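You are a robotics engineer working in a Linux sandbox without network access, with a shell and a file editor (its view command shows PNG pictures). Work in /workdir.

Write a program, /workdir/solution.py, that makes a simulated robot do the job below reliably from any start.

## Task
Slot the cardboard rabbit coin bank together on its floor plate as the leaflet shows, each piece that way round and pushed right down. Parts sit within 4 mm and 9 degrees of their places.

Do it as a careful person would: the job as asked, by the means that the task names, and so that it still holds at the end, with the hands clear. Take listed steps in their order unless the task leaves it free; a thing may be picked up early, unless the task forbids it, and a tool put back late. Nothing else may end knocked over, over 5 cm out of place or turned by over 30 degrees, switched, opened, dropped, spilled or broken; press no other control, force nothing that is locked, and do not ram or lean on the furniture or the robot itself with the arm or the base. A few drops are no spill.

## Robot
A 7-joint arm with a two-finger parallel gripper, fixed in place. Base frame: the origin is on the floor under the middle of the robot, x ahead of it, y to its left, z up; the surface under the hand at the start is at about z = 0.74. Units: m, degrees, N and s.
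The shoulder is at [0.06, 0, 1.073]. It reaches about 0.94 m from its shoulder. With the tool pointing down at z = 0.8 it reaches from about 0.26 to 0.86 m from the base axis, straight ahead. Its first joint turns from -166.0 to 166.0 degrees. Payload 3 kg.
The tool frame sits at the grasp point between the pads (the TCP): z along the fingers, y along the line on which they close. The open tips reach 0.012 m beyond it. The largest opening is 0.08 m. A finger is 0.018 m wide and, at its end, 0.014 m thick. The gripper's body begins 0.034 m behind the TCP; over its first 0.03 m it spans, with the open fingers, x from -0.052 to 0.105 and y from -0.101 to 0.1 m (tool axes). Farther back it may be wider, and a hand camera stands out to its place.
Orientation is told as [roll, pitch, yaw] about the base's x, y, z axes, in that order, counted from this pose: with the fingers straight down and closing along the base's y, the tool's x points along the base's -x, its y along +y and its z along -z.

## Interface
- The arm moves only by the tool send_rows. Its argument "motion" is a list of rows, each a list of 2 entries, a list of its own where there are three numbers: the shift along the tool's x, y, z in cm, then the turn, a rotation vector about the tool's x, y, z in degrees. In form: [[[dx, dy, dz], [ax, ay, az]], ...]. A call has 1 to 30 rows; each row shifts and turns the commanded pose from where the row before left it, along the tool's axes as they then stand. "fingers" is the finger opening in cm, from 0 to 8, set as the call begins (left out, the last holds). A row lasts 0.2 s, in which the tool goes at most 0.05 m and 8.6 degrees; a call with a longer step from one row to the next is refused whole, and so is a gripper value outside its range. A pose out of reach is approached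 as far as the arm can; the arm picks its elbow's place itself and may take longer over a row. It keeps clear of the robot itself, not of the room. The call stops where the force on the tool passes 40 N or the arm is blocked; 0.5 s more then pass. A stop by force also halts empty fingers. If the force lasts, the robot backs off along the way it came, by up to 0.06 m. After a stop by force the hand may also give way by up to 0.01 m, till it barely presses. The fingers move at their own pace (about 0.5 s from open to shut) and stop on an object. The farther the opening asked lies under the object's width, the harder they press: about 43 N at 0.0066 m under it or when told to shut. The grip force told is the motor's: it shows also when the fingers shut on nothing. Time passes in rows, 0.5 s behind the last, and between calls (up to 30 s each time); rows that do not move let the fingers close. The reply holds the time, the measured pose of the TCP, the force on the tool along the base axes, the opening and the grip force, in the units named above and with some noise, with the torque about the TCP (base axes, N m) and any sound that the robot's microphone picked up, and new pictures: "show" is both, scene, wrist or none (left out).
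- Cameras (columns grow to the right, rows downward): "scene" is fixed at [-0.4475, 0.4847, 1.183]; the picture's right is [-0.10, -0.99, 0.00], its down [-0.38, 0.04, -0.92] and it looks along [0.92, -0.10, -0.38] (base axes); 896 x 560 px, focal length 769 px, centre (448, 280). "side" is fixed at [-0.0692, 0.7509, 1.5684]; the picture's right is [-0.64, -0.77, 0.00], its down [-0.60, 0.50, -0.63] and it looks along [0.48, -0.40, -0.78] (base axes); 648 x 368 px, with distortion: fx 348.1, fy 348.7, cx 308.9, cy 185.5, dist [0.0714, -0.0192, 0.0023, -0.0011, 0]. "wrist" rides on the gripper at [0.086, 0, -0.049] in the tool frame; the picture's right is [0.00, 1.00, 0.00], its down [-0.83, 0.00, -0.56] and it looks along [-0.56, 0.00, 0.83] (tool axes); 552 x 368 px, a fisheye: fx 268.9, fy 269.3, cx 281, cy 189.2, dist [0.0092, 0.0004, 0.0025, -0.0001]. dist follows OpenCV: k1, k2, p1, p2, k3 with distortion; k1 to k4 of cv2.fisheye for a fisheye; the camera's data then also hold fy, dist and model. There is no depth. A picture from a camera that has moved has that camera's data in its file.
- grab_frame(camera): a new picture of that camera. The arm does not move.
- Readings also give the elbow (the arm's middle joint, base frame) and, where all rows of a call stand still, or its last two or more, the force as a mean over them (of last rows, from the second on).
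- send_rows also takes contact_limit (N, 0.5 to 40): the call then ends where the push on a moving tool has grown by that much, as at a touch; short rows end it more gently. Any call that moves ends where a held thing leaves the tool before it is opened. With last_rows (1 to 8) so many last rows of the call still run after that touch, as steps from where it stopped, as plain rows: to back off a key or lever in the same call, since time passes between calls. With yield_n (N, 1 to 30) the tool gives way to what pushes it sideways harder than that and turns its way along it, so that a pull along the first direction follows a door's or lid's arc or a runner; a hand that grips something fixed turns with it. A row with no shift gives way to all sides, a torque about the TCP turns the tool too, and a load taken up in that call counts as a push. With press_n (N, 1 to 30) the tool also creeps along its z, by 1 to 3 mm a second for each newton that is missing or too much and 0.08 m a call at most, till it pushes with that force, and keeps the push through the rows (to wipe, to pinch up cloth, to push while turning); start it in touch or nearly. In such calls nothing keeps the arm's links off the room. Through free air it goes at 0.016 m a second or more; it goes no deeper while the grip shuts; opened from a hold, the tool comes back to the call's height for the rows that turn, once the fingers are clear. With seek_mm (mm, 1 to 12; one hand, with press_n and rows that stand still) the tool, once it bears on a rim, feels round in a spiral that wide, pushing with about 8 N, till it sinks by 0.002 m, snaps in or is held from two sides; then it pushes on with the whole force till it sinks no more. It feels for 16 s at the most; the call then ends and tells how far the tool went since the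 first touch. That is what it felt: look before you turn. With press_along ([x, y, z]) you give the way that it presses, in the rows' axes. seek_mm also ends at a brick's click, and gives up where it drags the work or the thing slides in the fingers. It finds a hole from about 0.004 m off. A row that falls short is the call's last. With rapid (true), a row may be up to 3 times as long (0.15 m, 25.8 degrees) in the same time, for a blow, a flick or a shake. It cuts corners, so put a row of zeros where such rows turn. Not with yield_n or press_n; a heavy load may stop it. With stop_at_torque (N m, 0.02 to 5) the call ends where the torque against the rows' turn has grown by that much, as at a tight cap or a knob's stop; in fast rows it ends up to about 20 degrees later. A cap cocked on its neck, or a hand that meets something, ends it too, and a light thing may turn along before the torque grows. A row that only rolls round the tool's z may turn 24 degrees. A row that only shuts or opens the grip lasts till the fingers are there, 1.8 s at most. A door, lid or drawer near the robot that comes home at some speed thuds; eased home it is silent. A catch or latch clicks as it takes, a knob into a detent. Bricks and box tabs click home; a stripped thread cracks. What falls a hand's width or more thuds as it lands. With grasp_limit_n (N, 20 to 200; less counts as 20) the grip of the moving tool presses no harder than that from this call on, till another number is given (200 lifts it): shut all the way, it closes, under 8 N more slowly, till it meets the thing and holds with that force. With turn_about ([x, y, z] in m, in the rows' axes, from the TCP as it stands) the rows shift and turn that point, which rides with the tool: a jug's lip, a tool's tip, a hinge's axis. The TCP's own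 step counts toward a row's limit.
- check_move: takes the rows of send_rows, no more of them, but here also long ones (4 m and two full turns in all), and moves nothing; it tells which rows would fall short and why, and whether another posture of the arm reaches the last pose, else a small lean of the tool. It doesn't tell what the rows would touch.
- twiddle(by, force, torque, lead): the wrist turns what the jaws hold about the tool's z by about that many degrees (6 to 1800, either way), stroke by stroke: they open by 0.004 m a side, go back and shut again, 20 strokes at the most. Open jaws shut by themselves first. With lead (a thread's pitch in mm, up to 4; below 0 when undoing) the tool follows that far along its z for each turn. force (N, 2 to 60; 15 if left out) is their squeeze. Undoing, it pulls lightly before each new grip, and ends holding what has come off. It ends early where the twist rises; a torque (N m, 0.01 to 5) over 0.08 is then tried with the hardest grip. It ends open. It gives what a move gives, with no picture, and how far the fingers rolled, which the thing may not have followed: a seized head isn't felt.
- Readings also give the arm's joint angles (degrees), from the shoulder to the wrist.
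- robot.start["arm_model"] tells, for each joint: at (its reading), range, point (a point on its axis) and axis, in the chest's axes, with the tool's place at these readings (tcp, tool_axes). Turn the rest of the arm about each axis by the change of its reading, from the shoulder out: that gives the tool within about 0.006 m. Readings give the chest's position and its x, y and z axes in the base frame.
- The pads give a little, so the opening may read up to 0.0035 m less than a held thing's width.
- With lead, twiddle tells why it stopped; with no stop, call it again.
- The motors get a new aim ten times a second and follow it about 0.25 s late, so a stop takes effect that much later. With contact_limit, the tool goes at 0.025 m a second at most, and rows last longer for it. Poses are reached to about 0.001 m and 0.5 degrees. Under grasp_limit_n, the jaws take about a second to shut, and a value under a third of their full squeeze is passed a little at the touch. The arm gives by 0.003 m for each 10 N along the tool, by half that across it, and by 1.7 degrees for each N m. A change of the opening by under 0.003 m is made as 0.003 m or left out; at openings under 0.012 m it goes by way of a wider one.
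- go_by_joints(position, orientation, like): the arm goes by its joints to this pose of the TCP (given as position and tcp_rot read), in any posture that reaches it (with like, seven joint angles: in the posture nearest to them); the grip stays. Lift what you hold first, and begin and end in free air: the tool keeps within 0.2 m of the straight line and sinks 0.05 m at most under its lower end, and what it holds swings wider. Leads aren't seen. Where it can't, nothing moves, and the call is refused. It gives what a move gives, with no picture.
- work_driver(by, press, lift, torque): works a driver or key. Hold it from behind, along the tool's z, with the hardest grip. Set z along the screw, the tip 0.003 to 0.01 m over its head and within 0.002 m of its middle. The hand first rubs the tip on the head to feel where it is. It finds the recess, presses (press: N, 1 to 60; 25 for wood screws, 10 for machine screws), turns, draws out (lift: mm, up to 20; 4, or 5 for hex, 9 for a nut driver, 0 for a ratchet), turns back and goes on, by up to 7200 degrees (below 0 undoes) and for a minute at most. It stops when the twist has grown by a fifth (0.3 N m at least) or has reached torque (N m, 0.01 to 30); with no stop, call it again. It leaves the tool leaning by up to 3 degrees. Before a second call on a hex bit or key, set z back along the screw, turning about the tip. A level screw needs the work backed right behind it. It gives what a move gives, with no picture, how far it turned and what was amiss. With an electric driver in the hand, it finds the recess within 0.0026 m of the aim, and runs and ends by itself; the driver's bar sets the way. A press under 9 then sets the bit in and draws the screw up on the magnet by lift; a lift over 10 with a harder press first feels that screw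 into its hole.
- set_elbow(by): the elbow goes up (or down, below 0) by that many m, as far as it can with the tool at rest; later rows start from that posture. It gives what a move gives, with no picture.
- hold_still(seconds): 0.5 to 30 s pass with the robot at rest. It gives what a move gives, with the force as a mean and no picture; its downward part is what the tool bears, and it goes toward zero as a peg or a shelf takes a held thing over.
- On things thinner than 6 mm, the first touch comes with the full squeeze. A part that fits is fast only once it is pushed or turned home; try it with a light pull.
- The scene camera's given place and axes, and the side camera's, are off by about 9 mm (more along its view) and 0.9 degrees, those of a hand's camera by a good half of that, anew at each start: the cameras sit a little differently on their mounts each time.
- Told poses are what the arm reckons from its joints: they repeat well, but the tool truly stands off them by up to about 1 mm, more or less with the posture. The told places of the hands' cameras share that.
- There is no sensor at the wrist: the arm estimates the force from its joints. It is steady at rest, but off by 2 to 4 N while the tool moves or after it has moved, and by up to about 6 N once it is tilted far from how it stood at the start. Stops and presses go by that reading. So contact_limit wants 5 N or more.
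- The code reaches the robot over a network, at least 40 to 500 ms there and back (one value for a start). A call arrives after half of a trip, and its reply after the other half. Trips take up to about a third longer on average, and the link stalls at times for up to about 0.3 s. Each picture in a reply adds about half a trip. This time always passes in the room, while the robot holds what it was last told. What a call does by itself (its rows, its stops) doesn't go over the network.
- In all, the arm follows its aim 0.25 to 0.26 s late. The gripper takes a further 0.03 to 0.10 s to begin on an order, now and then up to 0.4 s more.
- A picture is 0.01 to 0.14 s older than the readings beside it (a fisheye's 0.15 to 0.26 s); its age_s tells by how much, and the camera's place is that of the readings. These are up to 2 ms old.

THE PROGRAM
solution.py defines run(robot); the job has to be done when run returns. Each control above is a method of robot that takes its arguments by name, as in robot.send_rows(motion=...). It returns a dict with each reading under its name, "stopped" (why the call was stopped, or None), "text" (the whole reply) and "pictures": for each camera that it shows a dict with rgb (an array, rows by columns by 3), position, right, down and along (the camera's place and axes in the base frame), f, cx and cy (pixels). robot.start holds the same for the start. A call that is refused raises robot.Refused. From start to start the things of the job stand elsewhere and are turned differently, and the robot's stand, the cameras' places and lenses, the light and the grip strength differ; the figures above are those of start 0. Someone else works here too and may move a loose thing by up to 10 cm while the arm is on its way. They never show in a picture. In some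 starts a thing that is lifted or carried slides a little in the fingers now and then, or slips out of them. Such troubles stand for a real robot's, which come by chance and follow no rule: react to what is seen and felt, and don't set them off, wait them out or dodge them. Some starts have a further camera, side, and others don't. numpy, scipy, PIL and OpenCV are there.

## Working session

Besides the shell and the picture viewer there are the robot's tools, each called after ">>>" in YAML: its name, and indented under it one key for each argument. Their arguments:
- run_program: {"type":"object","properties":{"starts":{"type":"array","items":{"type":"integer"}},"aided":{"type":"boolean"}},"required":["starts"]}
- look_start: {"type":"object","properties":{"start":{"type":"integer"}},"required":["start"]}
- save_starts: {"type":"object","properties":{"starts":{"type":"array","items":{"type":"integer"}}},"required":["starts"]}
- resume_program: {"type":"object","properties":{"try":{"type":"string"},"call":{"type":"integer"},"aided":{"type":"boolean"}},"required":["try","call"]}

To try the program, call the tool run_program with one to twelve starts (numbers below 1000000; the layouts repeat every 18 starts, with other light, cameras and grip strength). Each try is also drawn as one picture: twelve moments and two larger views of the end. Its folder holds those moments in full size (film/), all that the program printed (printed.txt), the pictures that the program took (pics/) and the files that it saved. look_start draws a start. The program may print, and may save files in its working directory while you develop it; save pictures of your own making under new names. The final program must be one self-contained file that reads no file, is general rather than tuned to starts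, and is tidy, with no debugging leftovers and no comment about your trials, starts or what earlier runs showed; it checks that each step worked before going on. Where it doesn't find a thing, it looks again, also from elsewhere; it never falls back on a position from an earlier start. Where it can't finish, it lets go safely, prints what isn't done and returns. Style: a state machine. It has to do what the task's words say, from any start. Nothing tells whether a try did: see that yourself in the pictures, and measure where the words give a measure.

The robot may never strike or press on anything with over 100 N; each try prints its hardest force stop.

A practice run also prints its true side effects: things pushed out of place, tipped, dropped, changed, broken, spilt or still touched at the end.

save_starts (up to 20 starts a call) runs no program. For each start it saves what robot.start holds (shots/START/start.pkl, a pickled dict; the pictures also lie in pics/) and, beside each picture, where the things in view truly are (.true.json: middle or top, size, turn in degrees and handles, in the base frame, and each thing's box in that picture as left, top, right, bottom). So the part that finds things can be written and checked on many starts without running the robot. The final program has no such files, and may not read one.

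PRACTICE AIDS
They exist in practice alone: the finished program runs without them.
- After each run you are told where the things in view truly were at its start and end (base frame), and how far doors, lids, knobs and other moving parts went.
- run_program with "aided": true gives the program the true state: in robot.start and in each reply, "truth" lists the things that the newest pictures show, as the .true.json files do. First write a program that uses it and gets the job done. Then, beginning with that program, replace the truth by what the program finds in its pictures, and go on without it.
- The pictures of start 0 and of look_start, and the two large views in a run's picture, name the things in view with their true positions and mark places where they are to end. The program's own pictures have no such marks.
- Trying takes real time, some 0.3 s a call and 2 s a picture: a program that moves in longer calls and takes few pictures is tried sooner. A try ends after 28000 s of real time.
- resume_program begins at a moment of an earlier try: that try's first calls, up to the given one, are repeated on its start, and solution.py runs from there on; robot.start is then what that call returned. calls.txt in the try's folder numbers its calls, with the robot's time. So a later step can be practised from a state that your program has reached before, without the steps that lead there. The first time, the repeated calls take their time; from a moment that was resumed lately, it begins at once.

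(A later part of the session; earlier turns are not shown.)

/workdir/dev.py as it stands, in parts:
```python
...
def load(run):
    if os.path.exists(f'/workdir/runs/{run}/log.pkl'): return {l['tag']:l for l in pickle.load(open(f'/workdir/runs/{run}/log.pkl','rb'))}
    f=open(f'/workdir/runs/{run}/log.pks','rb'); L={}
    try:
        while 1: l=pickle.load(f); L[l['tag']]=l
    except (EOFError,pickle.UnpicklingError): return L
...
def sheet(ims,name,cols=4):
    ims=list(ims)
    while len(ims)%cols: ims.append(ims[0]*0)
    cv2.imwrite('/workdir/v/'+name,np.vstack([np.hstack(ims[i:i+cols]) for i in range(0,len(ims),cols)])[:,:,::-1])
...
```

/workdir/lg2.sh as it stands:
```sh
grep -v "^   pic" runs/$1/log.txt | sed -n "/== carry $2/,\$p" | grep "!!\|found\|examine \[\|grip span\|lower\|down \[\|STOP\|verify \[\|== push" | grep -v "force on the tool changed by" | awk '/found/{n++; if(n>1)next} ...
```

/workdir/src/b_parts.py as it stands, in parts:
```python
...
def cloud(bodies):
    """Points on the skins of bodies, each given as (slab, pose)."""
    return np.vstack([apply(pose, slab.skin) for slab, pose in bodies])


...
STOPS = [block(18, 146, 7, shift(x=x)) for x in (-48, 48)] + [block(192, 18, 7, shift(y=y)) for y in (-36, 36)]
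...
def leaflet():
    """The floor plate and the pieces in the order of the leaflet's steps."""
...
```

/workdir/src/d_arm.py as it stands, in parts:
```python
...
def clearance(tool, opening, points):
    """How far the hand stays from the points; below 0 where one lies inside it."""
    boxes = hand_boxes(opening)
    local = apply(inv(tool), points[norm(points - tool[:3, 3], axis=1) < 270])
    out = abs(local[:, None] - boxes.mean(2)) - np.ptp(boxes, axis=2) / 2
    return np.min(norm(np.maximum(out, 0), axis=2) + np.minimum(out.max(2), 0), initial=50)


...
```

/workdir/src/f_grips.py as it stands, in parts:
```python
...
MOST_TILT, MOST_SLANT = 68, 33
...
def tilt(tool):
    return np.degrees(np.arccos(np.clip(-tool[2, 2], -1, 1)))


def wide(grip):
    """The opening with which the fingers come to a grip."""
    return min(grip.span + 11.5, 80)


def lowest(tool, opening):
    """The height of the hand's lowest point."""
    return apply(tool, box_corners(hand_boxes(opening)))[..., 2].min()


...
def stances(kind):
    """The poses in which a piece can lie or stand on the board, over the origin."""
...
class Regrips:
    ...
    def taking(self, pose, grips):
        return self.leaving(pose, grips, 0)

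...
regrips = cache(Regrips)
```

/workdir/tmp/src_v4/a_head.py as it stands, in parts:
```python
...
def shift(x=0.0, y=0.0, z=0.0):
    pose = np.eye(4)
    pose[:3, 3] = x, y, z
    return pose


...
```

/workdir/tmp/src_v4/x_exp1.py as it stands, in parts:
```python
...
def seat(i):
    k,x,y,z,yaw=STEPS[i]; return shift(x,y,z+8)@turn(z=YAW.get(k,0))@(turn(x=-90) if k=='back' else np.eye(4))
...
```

```bash
cd /workdir; for r in 029_start400 029_start403 029_start316; do echo "--- $r"; grep -v "^   pic" runs/$r/log.txt | sed -n "/== carry far foot/,\$p" | sed 's/ j \[[^]]*\]//; s/; the commanded.*//; s/  */ /g; s/STOP stopped in row/S/; s/the force on the tool changed by as much as was asked/cl/' | cut -c1-150 | head -48; done; ls runs/029_start400 runs/029_start400/film
```

```text
--- 029_start400
== carry far foot
 call 1 {'fingers': 1.5} t 658.1 F [-0.2, 1.4, 1.2] w 0.0154 0.1 
 call 2 {} t 659.1 F [-0.3, 0.5, -1.3] w 0.0154 0.0 
 call 1 {'fingers': 0} t 660.1 F [-0.2, 0.8, -0.5] w 0.0034 22.3 
!! slid 0.20549049124901111 9.808899254825322
 call 20 {'show': 'wrist'} t 664.7 F [0.1, 1.5, -0.2] w 0.0034 22.1 
 alike [ 0. -0. 0. 0. 0. -0.] -0.16
== insert far foot
 call 30 {'contact_limit': 8} t 670.2 F [0.3, 2.9, 2.5] w 0.0034 22.1 S 24: cl
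 lower [ 6.8 -0.2 -16.7 0.1 0.2 0.2] 18.07
 call 2 {} t 671.2 F [-0.5, 1.3, 0.0] w 0.0034 21.9 
 call 12 {'contact_limit': 8} t 673.0 F [-0.9, 1.1, 2.8] w 0.0034 22.1 S 6: cl
 lower [ 7.6 -0.5 -16.2 -0.1 0.1 0.1] 17.87
 call 2 {} t 674.0 F [-1.5, 2.9, 0.6] w 0.0034 22.1 
 call 12 {'contact_limit': 8} t 675.7 F [0.4, 0.8, 2.9] w 0.0034 21.9 S 5: cl
 lower [ 7.3 0.1 -16.3 -0.3 0.1 -0. ] 17.87
 call 2 {} t 676.7 F [-0.3, 1.2, -0.6] w 0.0034 21.6 
 call 12 {'contact_limit': 8} t 678.2 F [-1.1, 1.8, 3.6] w 0.0034 22.1 S 5: cl
 lower [ 7.7 0.6 -16. 0.1 -0.2 0.1] 17.77
 call 2 {} t 679.2 F [-1.1, 0.5, 1.0] w 0.0034 22.3 
 call 12 {'contact_limit': 8} t 680.9 F [0.4, 1.1, 3.5] w 0.0034 21.9 S 5: cl
 lower [ 7.6 0.1 -16.4 0.4 0.1 -0.3] 18.07
 call 2 {} t 681.9 F [-0.9, 1.3, 0.1] w 0.0034 22.1 
 call 12 {'contact_limit': 8} t 683.5 F [0.5, 1.1, 2.7] w 0.0034 22.2 S 5: cl
 lower [ 7.3 -0.5 -16.3 -0.2 -0.1 0.2] 17.87
 call 2 {} t 684.6 F [2.8, 1.1, 0.6] w 0.0034 22.2 
 call 12 {'contact_limit': 8} t 686.3 F [-1.6, 1.3, 3.4] w 0.0034 21.8 S 5: cl
 lower [ 7. -0.2 -16. -0.2 -0.1 0.2] 17.47
 call 4 {} t 687.7 F [-0.9, 0.1, 0.2] w 0.0034 21.8 
== measure far foot
 call 24 {'show': 'scene'} t 693.3 F [-0.4, -0.8, 0.4] w 0.0034 22.0 
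 call 27 {'show': 'scene'} t 699.4 F [-1.1, 1.4, 0.8] w 0.0034 21.9 
 measured [-1.8 -0.5 -5.7] share 0.63 at [-100. -201. 120.] err [-1.7 -0.8 4.1]
 call 3 {'show': 'wrist'} t 701.2 F [-1.1, 1.4, 0.7] w 0.0034 21.6 
== carry far foot
 call 23 {'show': 'wrist'} t 706.5 F [1.0, 1.2, 4.6] w 0.0062 22.1 
!! it left the fingers
== recover far foot
 call 1 {'fingers': 1.5} t 710.1 F [0.2, 2.1, 2.6] w 0.0152 0.2 
 call 5 {} t 711.7 F [-0.2, 2.6, 1.2] w 0.0152 0.0 
 call 17 {'show': 'wrist'} t 715.7 F [-0.2, -3.2, 1.5] w 0.0152 0.1 
== miss far foot
== search far foot
 call 15 {'show': 'wrist', 'fingers': 8} t 720.0 F [-2.2, -0.8, 0.6] w 0.08 0.1 
 call 11 {'show': 'wrist', 'fingers': 8} t 722.9 F [-0.8, 0.4, -0.8] w 0.08 0.1 
 call 11 {'show': 'wrist', 'fingers': 8} t 725.8 F [-2.0, 0.6, 0.7] w 0.08 0.0 
 call 11 {'show': 'wrist', 'fingers': 8} t 728.7 F [-0.5, 0.0, -0.9] w 0.08 0.0 
 found 0.41 share 0.45 [-53.4 50.2 23. ] n [ 2. 100. -4.]
--- 029_start403
== carry far foot
 call 1 {'fingers': 1.5} t 379.7 F [0.6, -1.6, -0.6] w 0.0151 0.1 
 call 3 {} t 380.8 F [2.1, -2.0, -1.6] w 0.0151 0.1 
 call 1 {'fingers': 0} t 381.8 F [1.9, -1.5, -1.6] w 0.0029 40.5 
!! slid 0.8120339656741568 18.816901237020016
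 call 20 {'show': 'wrist'} t 386.3 F [2.2, -2.6, -0.3] w 0.0029 41.0 
 alike [ 0. 0. 0. 0. -0. 0.] -0.07
== insert far foot
 call 30 {'contact_limit': 8} t 391.2 F [1.1, -0.6, 0.4] w 0.0029 40.7 S 21: cl
 lower [ 9.9 -0.5 -21.2 0. -0. -0.1] 23.36
 call 2 {} t 392.1 F [1.3, -2.2, 0.0] w 0.0029 41.1 
 call 15 {'contact_limit': 8} t 393.7 F [0.4, -1.4, 1.3] w 0.0029 41.0 S 5: cl
 lower [ 9.9 -0.2 -21.2 0. -0. -0.1] 23.37
 call 2 {} t 394.6 F [0.9, -3.1, -1.5] w 0.0029 40.9 
 call 15 {'contact_limit': 8} t 396.2 F [-0.2, -1.0, 0.4] w 0.0029 41.2 S 5: cl
 lower [ 9.9 -0.3 -21.1 0. -0. -0.1] 23.36
 call 2 {} t 397.1 F [0.1, -1.6, -0.8] w 0.0029 40.2 
 call 15 {'contact_limit': 8} t 398.7 F [0.7, -1.9, 0.9] w 0.0029 41.0 S 5: cl
 lower [ 10.1 -0. -21.2 0. -0. -0.1] 23.47
 call 2 {} t 399.6 F [1.0, -0.8, -0.2] w 0.0029 41.0 
 call 15 {'contact_limit': 8} t 401.2 F [-0.2, -1.9, 0.5] w 0.0029 40.8 S 5: cl
 lower [ 10.2 0.6 -20.9 -0.2 -0. 0.4] 23.26
 call 2 {} t 402.2 F [0.4, -3.1, -2.4] w 0.0029 40.8 
 call 15 {'contact_limit': 8} t 403.6 F [0.9, -1.6, 0.6] w 0.0029 40.9 S 5: cl
 lower [ 9.7 -0.1 -21.1 0.1 -0. -0.2] 23.27
 call 2 {} t 404.6 F [2.0, -1.5, 0.7] w 0.0029 41.0 
 call 15 {'contact_limit': 8} t 406.2 F [0.3, -0.9, 0.7] w 0.0029 40.8 S 5: cl
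 lower [ 9.4 -0.5 -21.2 0.1 -0. -0.2] 23.16
 call 4 {} t 407.5 F [1.4, -2.3, -0.5] w 0.0029 40.4 
== measure far foot
 call 25 {'show': 'scene'} t 412.9 F [1.6, -1.4, -0.1] w 0.0029 41.1 S 24: the force on the tool passed its limit at 40 N (the readings are from after
!! stopped in row 24: the force on the tool passed its limit at 40 N (the readings are from after the stop)
== recover far foot
 call 7 {} t 414.9 F [-0.5, -1.7, -1.4] w 0.0029 41.0 
 call 1 {} t 415.7 F [-0.7, -1.9, -1.3] w 0.0029 41.3 
 joints
 call 30 {} t 424.4 F [0.5, -2.0, 0.1] w 0.0029 41.2 
 call 1 {'show': 'wrist'} t 425.2 F [0.4, -2.2, -0.3] w 0.0029 41.1 
== stand_aside far foot
 call 26 {'show': 'wrist'} t 433.9 F [2.6, -3.2, 2.9] w 0.0032 41.5 
 alike [ 0. 0. 0. 0. -0. 0.] -0.06
 call 18 {'contact_limit': 6} t 435.4 F [1.0, -1.0, -1.6] w 0.0032 41.3 S 4: cl
 down [ 13.9 -1. -27.3 0.3 -0.2 0.4] 0.0
 call 1 {'fingers': 1.55} t 436.3 F [1.5, -1.6, -1.8] w 0.0151 0.0 
 call 6 {} t 438.1 F [2.0, -1.9, -0.9] w 0.0151 0.1 
== miss far foot
== search far foot
 call 30 {'show': 'wrist', 'fingers': 8} t 444.9 F [-0.2, -1.4, -1.6] w 0.0799 0.1 
--- 029_start316
== carry far foot
 call 1 {'fingers': 1.5} t 371.6 F [-0.8, 0.7, -0.6] w 0.0151 0.0 
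 call 2 {} t 372.6 F [-1.2, -1.5, -0.8] w 0.0151 0.0 
 call 1 {'fingers': 0} t 373.4 F [-1.0, -1.3, -0.6] w 0.0032 32.8 
!! slid 0.32926696151416873 10.448206900763225
 call 20 {'show': 'wrist'} t 378.0 F [0.0, 0.7, -1.3] w 0.0032 33.1 
 alike [-0. 0. 0. 0. 0. -0.] -0.05
== insert far foot
 call 30 {'contact_limit': 8} t 383.3 F [-1.4, -1.8, 0.0] w 0.0032 33.1 S 23: cl
 lower [ 8.3 -0.4 -16.6 0. 0.1 0.1] 18.57
 call 2 {} t 384.2 F [0.6, -0.4, -1.4] w 0.0032 32.8 
 call 13 {'contact_limit': 8} t 385.9 F [-0.9, 0.5, 0.7] w 0.0032 33.2 S 5: cl
 lower [ 7.8 -0.6 -17.1 0.1 0.4 0.2] 18.77
 call 2 {} t 386.9 F [0.9, 0.4, -1.1] w 0.0032 33.1 
 call 13 {'contact_limit': 8} t 388.3 F [-0.5, -0.2, -0.2] w 0.0032 33.2 S 4: cl
 lower [ 7.7 0.1 -17.3 -0.3 -0.6 -0.1] 18.96
 call 2 {} t 389.3 F [0.0, -0.4, -1.5] w 0.0032 33.4 
 call 13 {'contact_limit': 8} t 390.9 F [0.9, -1.6, 1.0] w 0.0032 33.3 S 5: cl
 lower [ 7.9 0.2 -16.6 -0. 0.3 0.2] 18.37
 call 2 {} t 391.9 F [-0.7, -1.1, -1.5] w 0.0032 33.3 
 call 12 {'contact_limit': 8} t 393.5 F [-1.6, -1.2, -0.6] w 0.0032 32.9 S 5: cl
 lower [ 8.4 0.5 -16.8 0.2 -0. -0.3] 18.76
 call 2 {} t 394.5 F [-1.3, -0.8, -1.2] w 0.0032 32.8 
 call 13 {'contact_limit': 8} t 396.3 F [-0.6, 0.3, -0.2] w 0.0032 32.7 S 6: cl
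 lower [ 8. 0.3 -16.3 -0. -0.1 0.2] 18.17
 call 2 {} t 397.2 F [-1.2, -1.2, -0.8] w 0.0032 32.9 
 call 12 {'contact_limit': 8} t 398.9 F [-0.4, 0.0, 1.6] w 0.0032 32.8 S 5: cl
 lower [ 6.8 -0.6 -16.7 0.2 0.2 0.3] 18.06
 call 4 {} t 400.3 F [0.9, -1.2, -0.3] w 0.0032 33.4 
== measure far foot
 call 30 {} t 407.0 F [-1.4, 1.7, -1.1] w 0.0032 33.2 
 call 8 {'show': 'scene'} t 409.2 F [-1.8, 0.5, -2.2] w 0.0032 32.6 
 call 27 {'show': 'scene'} t 415.3 F [-1.0, 0.2, 0.7] w 0.0032 33.4 
 measured [ 0.8 2.9 -10.5] share 0.40 at [ 251. -200. 121.] err [ 1. 2.5 -0. ]
 call 3 {'show': 'wrist'} t 417.0 F [-1.0, 0.6, 0.5] w 0.0032 33.3 
== carry far foot
 call 22 {'show': 'wrist'} t 422.1 F [-0.6, 1.3, 5.3] w 0.0051 33.0 
 alike [ 0. -0. 0. -0. 0. -0.] -0.08
== insert far foot
 call 30 {'contact_limit': 8} t 424.7 F [-1.8, 0.5, -1.0] w 0.0 25.7 S 11: the held thing left the tool
 lower [ 23.3 -0.6 -30.6 -0. -0.2 -0.1] 38.46
!! it left the fingers
== recover far foot
 call 1 {'fingers': 1.5} t 427.9 F [-2.2, 0.0, -0.8] w 0.015 0.1 
 call 5 {} t 429.5 F [0.4, -0.5, -1.5] w 0.015 0.1 
 call 17 {'show': 'wrist'} t 433.5 F [2.2, 0.2, -2.1] w 0.015 0.1 
== miss far foot
== search far foot
runs/029_start400:
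calls.txt
film
film.png
log.pks
log.txt
pics
printed.txt
solution.py

runs/029_start400/film:
00_0s.png
01_47s.png
02_104s.png
03_143s.png
04_216s.png
05_318s.png
06_452s.png
07_643s.png
08_826s.png
09_983s.png
10_1161s.png
11_1302s.png
```

```bash
cd /workdir; cp -r src tmp/src_v5; cat > t_direct.py <<'E'
from dev import *
import time
P=leaflet()
for i,p in enumerate(P[1:],1):
    k=p.kind; W=cloud(list(STOPS)+[(q.kind,q.seat) for q in P[:i]]); ways=regrips(k)
    def fit(g,m=0):
        t=p.seat@g.pose
        return tilt(t)<MOST_TILT and lowest(t,wide(g))>0.3 and all(clearance(shift(z=up)@t@shift(z=-b),wide(g),W)>m for b,up in ((0,0),(40,0),(0,25),(15,0),(40,40)))
    out=[]
    for s in (0,1):
        take=ways.taking(ways.stances[s],ways.grips)
        c=[(ways.flaws[j]+take[j],j) for j in np.flatnonzero(np.isfinite(take)) if fit(ways.grips[j])]
        c.sort()
        out.append('%d/%d'%(len(c),np.isfinite(take).sum())+''.join(' [%.0f sp%.0f t%.0f/%.0f]'%(f,ways.grips[j].span,tilt(ways.stances[s]@ways.grips[j].pose),tilt(p.seat@ways.grips[j].pose)) for f,j in c[:2])+' eff%.0f'%ways.effort[s])
    print(p.name,' | '.join(out))
E
python t_direct.py; grep -h "   examine" runs/02[3789]_*/log.txt | awk '{print $NF}' | sort -n | tr '\n' ' '
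```

```text
far flank 3/204 [79 sp67 t50/44] [83 sp67 t25/67] eff110 | 3/204 [79 sp67 t50/44] [83 sp67 t25/67] eff110
near flank 3/204 [79 sp67 t50/44] [83 sp67 t25/67] eff110 | 2/204 [79 sp67 t50/44] [159 sp14 t50/53] eff110
chest 46/358 [47 sp28 t25/65] [47 sp28 t25/65] eff111 | 34/360 [47 sp28 t25/65] [47 sp28 t50/40] eff111
rump 5/23 [124 sp76 t50/40] [125 sp74 t50/41] eff188 | 6/25 [124 sp76 t50/40] [125 sp74 t50/41] eff188
back 91/470 [31 sp58 t0/0] [31 sp58 t0/0] eff0 | 0/470 effinf
tail 19/435 [34 sp58 t25/68] [34 sp58 t25/68] eff131 | 24/433 [34 sp58 t25/68] [34 sp58 t25/68] eff131
far foot 0/292 eff193 | 0/292 eff193
near foot 0/292 eff193 | 0/292 eff193
far paw 1/329 [159 sp18 t50/53] eff162 | 17/329 [35 sp52 t25/65] [36 sp53 t25/66] eff162
near paw 17/329 [35 sp52 t25/65] [36 sp53 t25/66] eff162 | 1/329 [159 sp18 t50/53] eff162
carrot 0/448 eff180 | 0/451 eff180
muzzle 10/384 [51 sp64 t50/48] [69 sp63 t50/44] eff107 | 10/405 [51 sp64 t50/48] [69 sp63 t50/44] eff107
face 57/485 [33 sp63 t25/65] [33 sp63 t25/65] eff100 | 20/486 [39 sp52 t25/65] [42 sp52 t25/65] eff100
whiskers 16/346 [37 sp52 t50/40] [43 sp40 t50/47] eff139 | 0/346 eff139
far ear 99/368 [35 sp29 t25/65] [35 sp29 t25/65] eff101 | 128/368 [35 sp29 t25/65] [35 sp29 t25/65] eff101
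near ear 128/368 [35 sp29 t25/65] [35 sp29 t25/65] eff101 | 71/368 [35 sp29 t25/65] [35 sp29 t25/65] eff101
0.09 0.09 0.1 0.15 0.16 0.17 0.17 0.18 0.19 0.19 0.22 0.24 0.24 0.26 0.26 0.26 0.26 0.27 0.29 0.3 0.31 0.32 0.34 0.34 0.36 0.36 0.36 0.37 0.37 0.37 0.38 0.38 0.39 0.41 0.42 0.42 0.43 0.43 0.44 0.44 0.45 0.48 0.5 0.51 0.52 0.52 0.54 0.54 0.55 0.55 0.55 0.56 0.57 0.57 0.58 0.59 0.62 0.62 0.64 0.64 0.64 0.66 0.67 0.67 0.67 0.68 0.68 0.68 0.69 0.69 0.69 0.7 0.7 0.71 0.71 0.72 0.72 0.73 0.73 0.74 0.74 0.74 0.74 0.75 0.75 0.75 0.75 0.77 0.77 0.79 0.79 0.8 0.8 0.8 0.8 0.8 0.81 0.82 0.83 0.83 0.84 0.84 0.84 0.84 0.84 0.84 0.84 0.84 0.85 0.85 0.85 0.85 0.85 0.85 0.86 0.86 0.86 0.86 0.86 0.87 0.87 0.87 0.88 0.88 0.88 0.88 0.88 0.89 0.89 0.9 0.9 0.9 0.92 0.92 0.93 0.93 0.93 0.94 0.94 0.94 0.94 0.95 0.95 0.95 0.96 
```

```bash
cd /workdir; sh lg2.sh 028_start328 whiskers 45; for r in runs/02[38]_*; do echo $r; grep -h "^carry\|^insert\|^verify\|^grasp\|^inspect\|^measure\|^plan\|^stand\|Not done" $r/printed.txt | head -6 | cut -c1-60 | tr '\n' ';'; echo; done | paste - - | cut -c6-260
```

```text
 down [-0.8 0.2 -2.4 0.2 -0.1 -0.1] 0.0
 found 1.15 share 0.71 [ -0.3 -181.6 2.6] n [ -0. 0. -100.]
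 examine [-0.3 0.1 0.5 -0. -0.5 -0.1] 0.75
 grip span 62.6 tool [ -0.3 -178.9 13.3 0.1 0.3 -69.1] aside [ -5.4 -165. 2.8 80.9 -46.7 -46.7]
 down [-0.1 0.2 0.1 0.1 0. 0.3] 0.0
 found 1.20 share 0.75 [ 0.1 -160.1 2.6] n [ -0. -0. 100.]
 examine [ 0.1 0.3 -0.1 0.1 0.2 0. ] 0.73
 grip span 62.6 tool [ -0.2 -160.6 13.6 0. -0.3 51.8] aside [ -5.4 -165. 2.8 80.9 -46.7 -46.7]
 down [ 0.4 -0.2 -0. -0. 0.1 -0.1] 0.0
 found 1.23 share 0.77 [ 0.4 -160.5 2.5] n [ -0. -0. 100.]
 examine [-0.1 0.4 0.2 0.2 0.2 -0. ] 0.72
 grip span 62.6 tool [ -0.3 -161.1 13.7 0.5 0.1 -128.8] aside [ -5.4 -165. 2.8 80.9 -46.7 -46.7]
 down [-0.2 -0.3 0.2 -0.3 -0.2 -0.1] 0.0
 found 1.21 share 0.76 [ 0.1 -160.4 2.6] n [ -0. -0. 100.]
 examine [ 0. 0.4 -0.2 0.1 0.1 0. ] 0.72
 grip span 62.6 tool [ -0.2 -160.9 13.7 0.4 0.1 -128.8] aside [ -5.4 -165. 2.8 80.9 -46.7 -46.7]
 down [-0.4 0.4 -0.2 0.2 -0. 0.1] 0.0
 found 1.21 share 0.75 [ -0.9 -160.5 2.6] n [ -0. -0. 100.]
 examine [0.1 0.3 0. 0.1 0.2 0.1] 0.64
 grip span 62.6 tool [ -1.4 -161.2 13.6 0.4 -0. -128.7] aside [ -5.4 -165. 2.8 80.9 -46.7 -46.7]
 down [ 0.7 0.1 -0.1 -0.2 -0.1 -0.1] 0.0
 found 1.20 share 0.74 [ -0.2 -160.4 2.6] n [ -0. -0. 100.]
 examine [ 0.2 0.4 -0.2 0.2 0.2 0. ] 0.74
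 grip span 62.6 tool [ -0.4 -161. 13.7 0.4 0. -128.7] aside [ -5.4 -165. 2.8 80.9 -46.7 -46.7]
 down [ 0.3 0.2 -0.2 -0.2 -0.2 -0.2] 0.0
 found 1.24 share 0.78 [ 0. -160.3 2.6] n [ -0. -0. 100.]
 examine [ 0.1 0.4 -0.1 0.2 0.2 0. ] 0.7
 grip span 62.6 tool [ -0.3 -160.9 13.7 0.4 0.1 -128.7] aside [ -5.4 -165. 2.8 80.9 -46.7 -46.7]
 down [-0.2 0.4 0. -0.1 -0. 0.1] 0.0
 found 1.23 share 0.77 [ -0.2 -159.6 2.6] n [ -0. -0. 100.]
 examine [ 0. 0.3 -0.1 0.1 0.1 0. ] 0.75
 grip span 62.6 tool [ -0.6 -160.2 13.6 0.3 0. -128.6] aside [ -5.4 -165. 2.8 80.9 -46.7 -46.7]
 down [-0.5 0.7 0.2 -0.1 0. 0.3] 0.0
 found 1.19 share 0.77 [ -0.5 -159.5 2.6] n [ -0. -0. 100.]
 examine [ 0.1 0.4 -0.1 0.1 0.2 0. ] 0.75
 grip span 62.6 tool [ -0.8 -160.2 13.7 0.4 0.1 -128.8] aside [ -5.4 -165. 2.8 80.9 -46.7 -46.7]
 down [ 0.2 0.2 -0.4 -0.1 0.1 -0.1] 0.0
 found 1.23 share 0.79 [ -0.7 -160.2 2.6] n [ -0. -0. 100.]
 examine [ 0.2 0.4 -0.1 0.1 0.2 0.1] 0.68
023_start400	
023_start401	
023_start402	
023_start403	
023_start404	
023_start405	
023_start406	verify, face: not seen in its place;carry, whiskers: stopped in row 17: the held thing left the ;plan, whiskers: no grip fits;plan, whiskers: no grip fits;plan, whiskers: no grip fits;plan, whiskers: no grip fits;
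023_start407	verify, far paw: not seen in its place;plan, far paw: no grip fits;grasp, far paw: not in the fingers;grasp, far paw: not in the fingers;plan, far paw: no grip fits;plan, far paw: no grip fits;
023_start408	verify, whiskers: not seen in its place;Not done: whiskers, far ear, near ear;
023_start409	
023_start410	verify, near ear: not seen in its place;verify, near ear: not seen in its place;verify, near ear: not seen in its place;verify, near ear: not seen in its place;verify, near ear: not seen in its place;verify, near ear: not seen in its place;
023_start411	
028_start308	
028_start316	
028_start328	
028_start348	
```

```bash
cd /workdir; cat > t_aside.py <<'E'
import re,glob,sys,numpy as np
from scipy.spatial.transform import Rotation as R
rows=[]
for f in sorted(sum((glob.glob('runs/%s*/log.txt'%a) for a in sys.argv[1:]),[])):
    g=None; st=None
    for l in open(f):
        v=[float(x) for x in re.findall(r'-?\d+\.\d*',l)]
        if l.startswith('== grasp'): name=l[9:].strip()
        if l.startswith('== recover'): g=None
        if 'grip span' in l: g=v if len(v)==13 else None; st=None
        if l.startswith('   down') and g: st=v
        if l.startswith('   found') and st:
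            n=R.from_rotvec(g[10:],degrees=True).as_matrix()[2,1]; t=np.degrees(np.arccos(R.from_rotvec(g[4:7],degrees=True).as_matrix()[2,2]))
            nz=v[-1]
            if abs(n)<0.5: rows.append('%-10s span %4.1f tilt %2.0f down %5.1f -> %s (%.2f) %s'%(name,g[0],t,-st[2],'STANDS' if abs(nz)<15 else 'flat',v[0],f[5:17]))
            st=None
print('\n'.join(sorted(rows)))
E
python t_aside.py 01 02; cat t_plan.py; cat fake.py | head -40
```

```text
far ear    span  4.0 tilt 40 down   0.6 -> STANDS (1.77) 028_start308
far paw    span  4.0 tilt 19 down  -0.7 -> STANDS (1.75) 027_start404
far paw    span 52.0 tilt 50 down  -0.6 -> STANDS (1.80) 027_start404
muzzle     span 54.0 tilt 13 down   0.7 -> flat (1.47) 027_start404
muzzle     span 68.9 tilt 50 down   0.5 -> flat (1.83) 027_start404
muzzle     span 68.9 tilt 50 down   0.6 -> flat (1.83) 027_start404
muzzle     span 68.9 tilt 50 down  -0.0 -> flat (1.84) 027_start404
near flank span 66.0 tilt 50 down   1.0 -> STANDS (-0.25) 027_start402
near paw   span 52.0 tilt 50 down   0.5 -> STANDS (1.78) 028_start316
tail       span  4.0 tilt 11 down   0.3 -> STANDS (1.66) 029_start400
tail       span  4.0 tilt 50 down   1.0 -> STANDS (1.65) 029_start400
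tail       span  4.0 tilt 61 down   0.7 -> STANDS (1.41) 029_start400
tail       span 57.6 tilt 25 down  -0.1 -> STANDS (1.52) 027_start403
from dev import *
import sys,time,types
r=types.SimpleNamespace(start=pickle.load(open('shots/%s/start.pkl'%sys.argv[1],'rb')))
j=Job(r); j.locate(); j.fixtures+=holders(); print(apply(inv(j.board),j.arm.points[1]))
name=lambda P:'flat' if abs(P[2,1])>.9 else '%d'%np.degrees(np.arctan2(P[2,0],P[2,2]))
rng=np.random.default_rng(int(sys.argv[1]))
for i in eval(sys.argv[2]):
    for n,p in enumerate(j.pieces[1:]): p.pose=p.seat if n<i else rest(n)
    p=j.piece=j.pieces[i+1]; k=p.kind
    starts=[shift(0,-140)@turn(z=rng.uniform(0,360))@s for s in stances(k)]
    out=[]; t=time.time(); E0=regrips(k).effort.copy()
    for P in starts:
        p.pose=P; j.grasps=0; regrips(k).effort[:]=E0; steps=[]
        try:
            while len(steps)<5:
                j.plan()
                if j.aside is None: steps.append('ok%d'%tilt(p.pose@j.grip.pose)); break
                low=apply(j.aside,k.skin)[:,2].min(); steps.append('%s>%s%s'%('F' if j.grip.span==CARD else 'E%d'%j.grip.span,name(j.aside),'(+%d)'%low if low>2 else ''))
                p.pose=shift(z=-low)@j.aside
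        except Surprise: steps.append('NONE')
        out.append(name(P)+': '+' '.join(steps))
    print('%-10s'%p.name,round(time.time()-t),' | '.join(out),flush=True)
"""A kinematic stand-in for the robot: catches plain coding errors and reach problems."""
import pickle,numpy as np,sys
import solution as S
from scipy.spatial.transform import Rotation
class Fake:
    class Refused(Exception): pass
    def __init__(s,n):
        s.start=pickle.load(open(f'/workdir/shots/{n}/start.pkl','rb')); s.arm=S.Arm(s); s.pose=s.arm.pose; s.w=.08; s.t=0; s.cam=S.inv(s.pose)@S.View(s.start['pictures']['wrist']).told; s.worst={}
    def reply(s):
        c=s.pose@s.cam; p=dict(s.start['pictures']['wrist'],position=c[:3,3]/1000,right=c[:3,0],down=c[:3,1],along=c[:3,2])
        q,room=s.arm.posture(s.pose); job=s.job; key=(job.piece.name if job.piece else '',job.state)
        if room<8: s.worst[key]=(round(room),q.round().astype(int).tolist())
        return dict(s.start,position=(s.pose[:3,3]/1000).tolist(),tcp_rot=Rotation.from_matrix((s.pose@S.FINGERS_DOWN)[:3,:3]).as_euler('xyz',degrees=True).tolist(),gripper_width=s.w,time_s=s.t,pictures={'wrist':p},text='',stopped=None,**{'joint angles':q.tolist()})
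    def send_rows(s,motion,fingers=None,**o):
        assert 1<=len(motion)<=30
        for d,a in motion:
            assert np.linalg.norm(d)<=5 and np.linalg.norm(a)<=8.6,(d,a); s.pose=s.pose@S.twist(np.r_[10*np.array(d),a]); s.t+=.2
            if s.job.state in('draw_nearer','push_back') and s.pose[2,3]<747+16 and abs(d[0])>.3 and abs(d[0])<.41: s.job.true=S.shift(*s.pose[:3,:3]@(8.6*np.array(d)))@s.job.true
        if fingers is not None: assert 0<=fingers<=8; s.w=fingers/100 if fingers else (s.job.piece.kind.span-.5)/1000
        s.t+=.8; return s.reply()
    def go_by_joints(s,**o): return s.reply()
real=S.find_board
for n in map(int,sys.argv[1:]):
    r=Fake(n); j=r.job=S.Dev(r); j.true=None
    def find(v):
        if j.true is None: ok=real(v); j.true=v.told@S.inv(v.pose); S.fit_grid=find; return ok
        v.pose=S.inv(j.true)@v.told; return True
    grid=S.fit_grid; S.find_board=find; S.fit_outline=lambda v,k,g,*a,**kw:(g,1.0)
    j.run(); S.fit_grid=grid
    print(n,'t',round(r.t),'pics',len(j.log),'drawn',round(j.drawn),r.worst)
```

```bash
cd /workdir; ls shots | tr '\n' ' '; echo; for s in 4 328; do [ -d shots/$s ] && python t_plan.py $s "[11,13]"; done; grep -v "^   pic" runs/028_start328/log.txt | sed -n "/== carry whiskers/,\$p" | sed 's/ j \[[^]]*\]//; s/; the commanded.*//; s/  */ /g' | cut -c1-150 | grep -v "show" | head -30; sh lg2.sh 027_start404 muzzle 30
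```

```text
0 1 10 11 12 13 14 15 16 17 2 209 3 300 301 302 303 304 305 306 307 308 309 310 311 312 313 314 315 316 317 318 319 320 321 322 323 324 325 326 327 328 329 330 331 332 333 334 335 336 337 338 339 340 341 342 343 344 345 346 347 348 349 350 351 352 353 354 355 356 357 358 4 5 6 7 8 9 
[  41.73 -689.86  324.5 ]
muzzle     11 flat: E60>flat E68>38 ok38 | flat: E62>38(+4) ok38 | 38: F>38 ok38 | -72: F>38(+8) ok38 | -122: F>-72 F>38 ok38
whiskers   5 flat: E52>0(+14) ok0 | flat: E40>0(+20) ok0 | 0: ok0 | -180: NONE
[  41.01 -691.41  334.25]
muzzle     12 flat: E65>38(+2) ok38 | flat: E69>38 ok38 | 38: ok38 | -72: F>-72 F>38 ok38 | -122: F>-72 F>38 ok38
whiskers   5 flat: E52>0(+14) ok0 | flat: E40>0(+20) ok0 | 0: ok0 | -180: NONE
== carry whiskers
 alike [-0. 0. -0. -0. -0. 0.] 0.68
== measure whiskers
 measured [ 2.7 0.1 -1.7 0. -4.4 0.1] share 0.71 camera [ -2.7 2.8 -13.5 -0.6 -1.1 -0.5] 0.62 844 
== recover whiskers
 call 8 {} t 852.0 F [0.0, -0.6, -1.6] w 0.0567 18.8 
== stand_aside whiskers
 alike [ 0. 0. 0. -0. 0. -0.] 0.84
 call 18 {'contact_limit': 6} t 868.9 F [-0.3, 0.4, 0.3] w 0.0567 19.2 STOP stopped in row 18: the force on the tool changed by as much as was asked
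 down [-0.8 0.2 -2.4 0.2 -0.1 -0.1] 0.0
 call 1 {'fingers': 6.95} t 869.9 F [-0.4, 0.0, 0.3] w 0.0697 0.0 
 call 6 {} t 871.8 F [-0.6, 0.7, -1.1] w 0.0697 0.1 
== miss whiskers
== search whiskers
 found 1.15 share 0.71 [ -0.3 -181.6 2.6] n [ -0. 0. -100.]
 found 1.02 share 0.59 [ -0.2 -181.9 3.6] n [ 1. 20. -98.]
 found 0.83 share 0.51 [ -0.3 -174.2 3.2] n [ 0. -9. -100.]
 found 0.79 share 0.51 [ -0.2 -174.3 5.7] n [ 0. 22. -98.]
== examine whiskers
 examine [-0.3 0.1 0.5 -0. -0.5 -0.1] 0.75
== plan whiskers
== grasp whiskers
 grip span 62.6 tool [ -0.3 -178.9 13.3 0.1 0.3 -69.1] aside [ -5.4 -165. 2.8 80.9 -46.7 -46.7]
 call 4 {'contact_limit': 10} t 913.3 F [-1.4, 0.0, -0.1] w 0.0738 0.0 
 call 1 {'fingers': 0, 'grasp_limit_n': 20} t 914.5 F [-1.4, 0.1, -0.2] w 0.0632 19.7 
== stand_aside whiskers
 alike [ 0. 0. -0. -0. 0. 0.] 0.83
 call 18 {'contact_limit': 6} t 926.1 F [-1.6, 1.6, 0.2] w 0.0632 19.6 
 down [-0.1 0.2 0.1 0.1 0. 0.3] 0.0
 call 1 {'fingers': np.float64(7.410514834610678)} t 927.2 F [-1.8, 1.6, -0.1] w 0.0741 0.0 
!! slid 14.326723243299604 1.1495379784475592
 14.28 14.38 14.18 14.38 14.28 14.29 14.18
!! blocked
 down [ 0.9 -1. -34.2 0.3 -0.1 0.2] 0.0
 found 1.50 share 0.69 [-214.5 31.4 14.6] n [ 11. -34. -94.]
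 examine [-0.3 0.1 -0. 0.1 0.3 -0.1] 0.7
 grip span 69.9 tool [-214.6 31. 25. -1.9 -10.8 86.1] aside [ 40.1 -139.5 7.5 -29.6 -110.4 110.4]
 call 1 {'fingers': 0, 'grasp_limit_n': 20} t 1322.2 F [-2.4, 2.2, 7.7] w 0.0336 5.8 STOP stopped in row 1: the held thing left the tool
!! not in the fingers
 call 5 {} t 1328.2 F [-1.1, -0.3, 1.7] w 0.0306 0.1 STOP stopped in row 2: the held thing left the tool
 found 1.32 share 0.68 [-192.5 12.2 22.4] n [ 4. -53. -85.]
 examine [-0. 1.1 -0.5 2.7 0.4 -0.6] 0.74
 grip span 54.0 tool [-206.6 9.9 33. 5.6 -14.2 -112.6] aside [ -0.7 -155.5 19.3 19. 70.8 -25.8]
 down [ 1.2 0.1 -0.7 -0.1 0.4 0.3] 0.0
 found 1.47 share 0.86 [ -21. -187.7 2.6] n [ 0. 0. 100.]
 examine [-0.3 -0. -0.2 -0.1 0.1 0.3] 0.84
 grip span 68.9 tool [ -18.6 -186.9 15.9 72.8 -5.3 156.2] aside [ -57.4 -169.2 39. -40.1 -23.2 -114.7]
 down [-0. 0.1 -0.6 0. 0. -0.1] 0.0
 found 1.83 share 0.88 [ -78.6 -146.1 2.8] n [ -1. 0. 100.]
 examine [ 0.1 -0. 0. -0.2 -0.1 0.2] 0.81
 grip span 60.3 tool [ -86. -135. 13.4 -0.1 -0.3 40. ] aside [ 9.9 -139.5 2.8 87.8 23.5 23.5]
 down [-0.4 0.3 -0.3 0.1 0. -0.1] 0.0
 found 1.81 share 0.86 [ -1.2 -146.5 2.7] n [ 1. 0. 100.]
 examine [-0.1 0. 0.2 0.1 0.1 0.1] 0.84
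 grip span 68.9 tool [ 3.4 -149.5 16. 69.5 -10.5 148.1] aside [ -57.4 -169.2 39. -40.1 -23.2 -114.7]
 down [-0.2 -0.7 -0.5 0.2 0.1 -0.2] 0.0
 found 1.83 share 0.89 [ -79. -144.9 2.8] n [ -1. -0. 100.]
 examine [ 0.1 -0. 0. -0.1 -0. 0.2] 0.8
 grip span 60.3 tool [ -86.3 -133.8 13.4 -0. -0.3 40.3] aside [ 9.9 -139.5 2.8 87.8 23.5 23.5]
 down [-0.4 0.5 -0.2 0.2 0.2 -0. ] 0.0
```

```bash
cd /workdir; for r in 023_start408 023_start406; do echo "-- $r"; grep -v "^   pic" runs/$r/log.txt | sed -n "/== grasp whiskers/,\$p" | sed 's/ j \[[^]]*\]//; s/; the commanded.*//; s/  */ /g' | cut -c1-130 | head -32 | grep -v "fingers': 8}"; done; grep -l "left the" runs/0[01]*/printed.txt runs/02[0-3]*/printed.txt | while read f; do echo $f $(grep "left the" $f | cut -c1-40 | head -3); done
```

```text
-- 023_start408
== grasp whiskers
 grip span 58 tool [290.1 -79.5 29.9 0. 0.1 -90. ] aside None
 call 9 {'show': 'wrist', 'fingers': 6.95} t 607.8 F [-1.7, 1.2, 2.5] w 0.0694 0.1 
 call 5 {'contact_limit': 10} t 609.6 F [-0.3, 0.6, 1.7] w 0.0694 0.0 
 call 1 {'fingers': 0, 'grasp_limit_n': 20} t 610.9 F [-0.3, 0.6, 1.7] w 0.0567 17.7 
== carry whiskers
 call 25 {'show': 'wrist'} t 616.5 F [-1.4, 2.3, 1.7] w 0.0561 18.3 
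== insert whiskers
 call 30 {'contact_limit': 8} t 623.3 F [-1.3, 1.6, 3.0] w 0.0561 18.2 
 call 5 {'contact_limit': 8} t 624.9 F [-1.9, 0.2, 4.8] w 0.0561 17.9 
 lower [ 0.1 0.1 1.8 0.1 -0. 0.2] -1.77
== release whiskers
 call 1 {} t 625.8 F [-0.8, 1.7, 1.7] w 0.0561 17.9 
 call 1 {'fingers': 6.6} t 626.9 F [-0.7, 1.7, 1.6] w 0.066 0.0 
 call 6 {} t 628.7 F [0.3, 2.2, 1.2] w 0.066 0.0 
== verify whiskers
 call 9 {'show': 'wrist'} t 631.5 F [-2.4, 1.0, 0.7] w 0.066 0.1 
 call 30 {} t 638.3 F [-2.9, 1.6, 1.9] w 0.066 0.0 
 call 10 {'show': 'wrist'} t 641.0 F [-2.0, 2.5, 1.3] w 0.066 0.1 
 verify [-0.4 -1.1 -1.1 0.4 -0.6 3.8] 0.23
 verify [-0.5 -0.8 3.2 1.7 -0.3 -0.1] 0.17
 verify [-0.5 -1.1 7. 0.9 -0.4 1.8] 0.08
== recover whiskers
 call 5 {} t 642.8 F [-2.5, 0.9, 1.1] w 0.066 0.1 
 call 1 {} t 643.7 F [-2.5, 1.0, 1.3] w 0.066 0.0 
 joints
 call 30 {} t 652.8 F [-1.0, 2.4, 2.3] w 0.066 0.0 
 call 2 {'show': 'wrist'} t 653.9 F [-1.1, 2.3, 2.4] w 0.066 0.0 
== miss whiskers
== search whiskers
-- 023_start406
== grasp whiskers
 grip span 58 tool [290.2 -79.5 29.9 -0. 0. -90.1] aside None
 call 8 {'show': 'wrist', 'fingers': 6.95} t 913.0 F [-0.4, 1.6, -0.1] w 0.0696 0.1 
 call 5 {'contact_limit': 10} t 915.0 F [-0.7, 1.5, 0.3] w 0.0696 0.0 
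 call 1 {'fingers': 0, 'grasp_limit_n': 20} t 916.8 F [0.3, 1.0, -0.1] w 0.0567 16.8 
== carry whiskers
 call 25 {'show': 'wrist'} t 921.6 F [0.5, 1.3, -1.6] w 0.0304 0.0 STOP stopped in row 17: the held thing left the tool
== recover whiskers
 call 5 {} t 928.5 F [-1.3, 0.6, -0.7] w 0.0 14.9 
 call 13 {'show': 'wrist'} t 931.9 F [-0.6, 0.7, -0.4] w 0.0 14.2 
== miss whiskers
== search whiskers
 found 0.70 share 0.51 [ 88.6 -44.6 24.1] n [74. 67. 0.]
 found 0.65 share 0.44 [ 89.5 -44.4 24.5] n [-78. -62. -10.]
 found 0.61 share 0.41 [ 90.1 -44.3 24.7] n [79. 59. 15.]
 found 0.60 share 0.41 [ 90.2 -43.3 25.6] n [-81. -54. -22.]
== examine whiskers
 call 10 {'show': 'wrist'} t 960.8 F [-0.6, 0.4, 0.2] w 0.0801 0.0 
 call 8 {'show': 'wrist'} t 963.4 F [-0.2, 1.5, -1.2] w 0.0801 0.1 
 call 12 {'show': 'wrist'} t 966.8 F [-1.2, 0.3, -0.2] w 0.0801 0.0 
 examine [ 2.8 -0.7 -0.8 0.2 7.4 1.4] 0.44
== plan whiskers
== recover whiskers
 call 5 {} t 969.3 F [-0.7, 1.1, -0.7] w 0.0801 0.1 
 call 24 {'show': 'wrist'} t 975.0 F [-0.2, -0.9, -0.8] w 0.0801 0.0 
== miss whiskers
== search whiskers
runs/009_start15/printed.txt carry, near paw: stopped in row 11: the
runs/011_start25/printed.txt carry, near flank: stopped in row 12: th
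runs/011_start29/printed.txt carry, face: stopped in row 23: the held <run_path>.Surprise: stopped in row 23:
runs/013_start101/printed.txt carry, whiskers: stopped in row 7: the h
runs/023_start406/printed.txt carry, whiskers: stopped in row 17: the
```

```bash
cd /workdir; cat > t_pics.py <<'E'
from dev import *
import sys
L=load(sys.argv[1]); ims=[]
for t in sys.argv[2:]:
    im=(255*(L[t]['pic']['rgb']/255.)**0.75).astype(np.uint8); im=cv2.resize(im,(552,368)); cv2.putText(im,t,(5,18),0,0.55,(255,255,0),1); ims.append(im)
sheet(ims,'pics.png',min(3,len(ims)))
E
python - <<'E'
from dev import *
for r in ('023_start408','023_start406'): print([k for k in load(r) if k.startswith('13 ')][:14])
E
python t_pics.py 023_start408 "13 carry0" "13 verify0" "13 verify1" "13 search0" "13 search2" "13 search3"
```

```text
['13 inspect0', '13 grasp0', '13 carry0', '13 verify0', '13 verify1', '13 recover0', '13 search0', '13 search1', '13 search2', '13 search3', '13 search4', '13 search5', '13 search6', '13 search7']
['13 inspect0', '13 grasp0', '13 recover0', '13 search0', '13 search1', '13 search2', '13 search3', '13 search4', '13 examine0', '13 examine1', '13 examine2', '13 recover1', '13 search5', '13 search6']
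```

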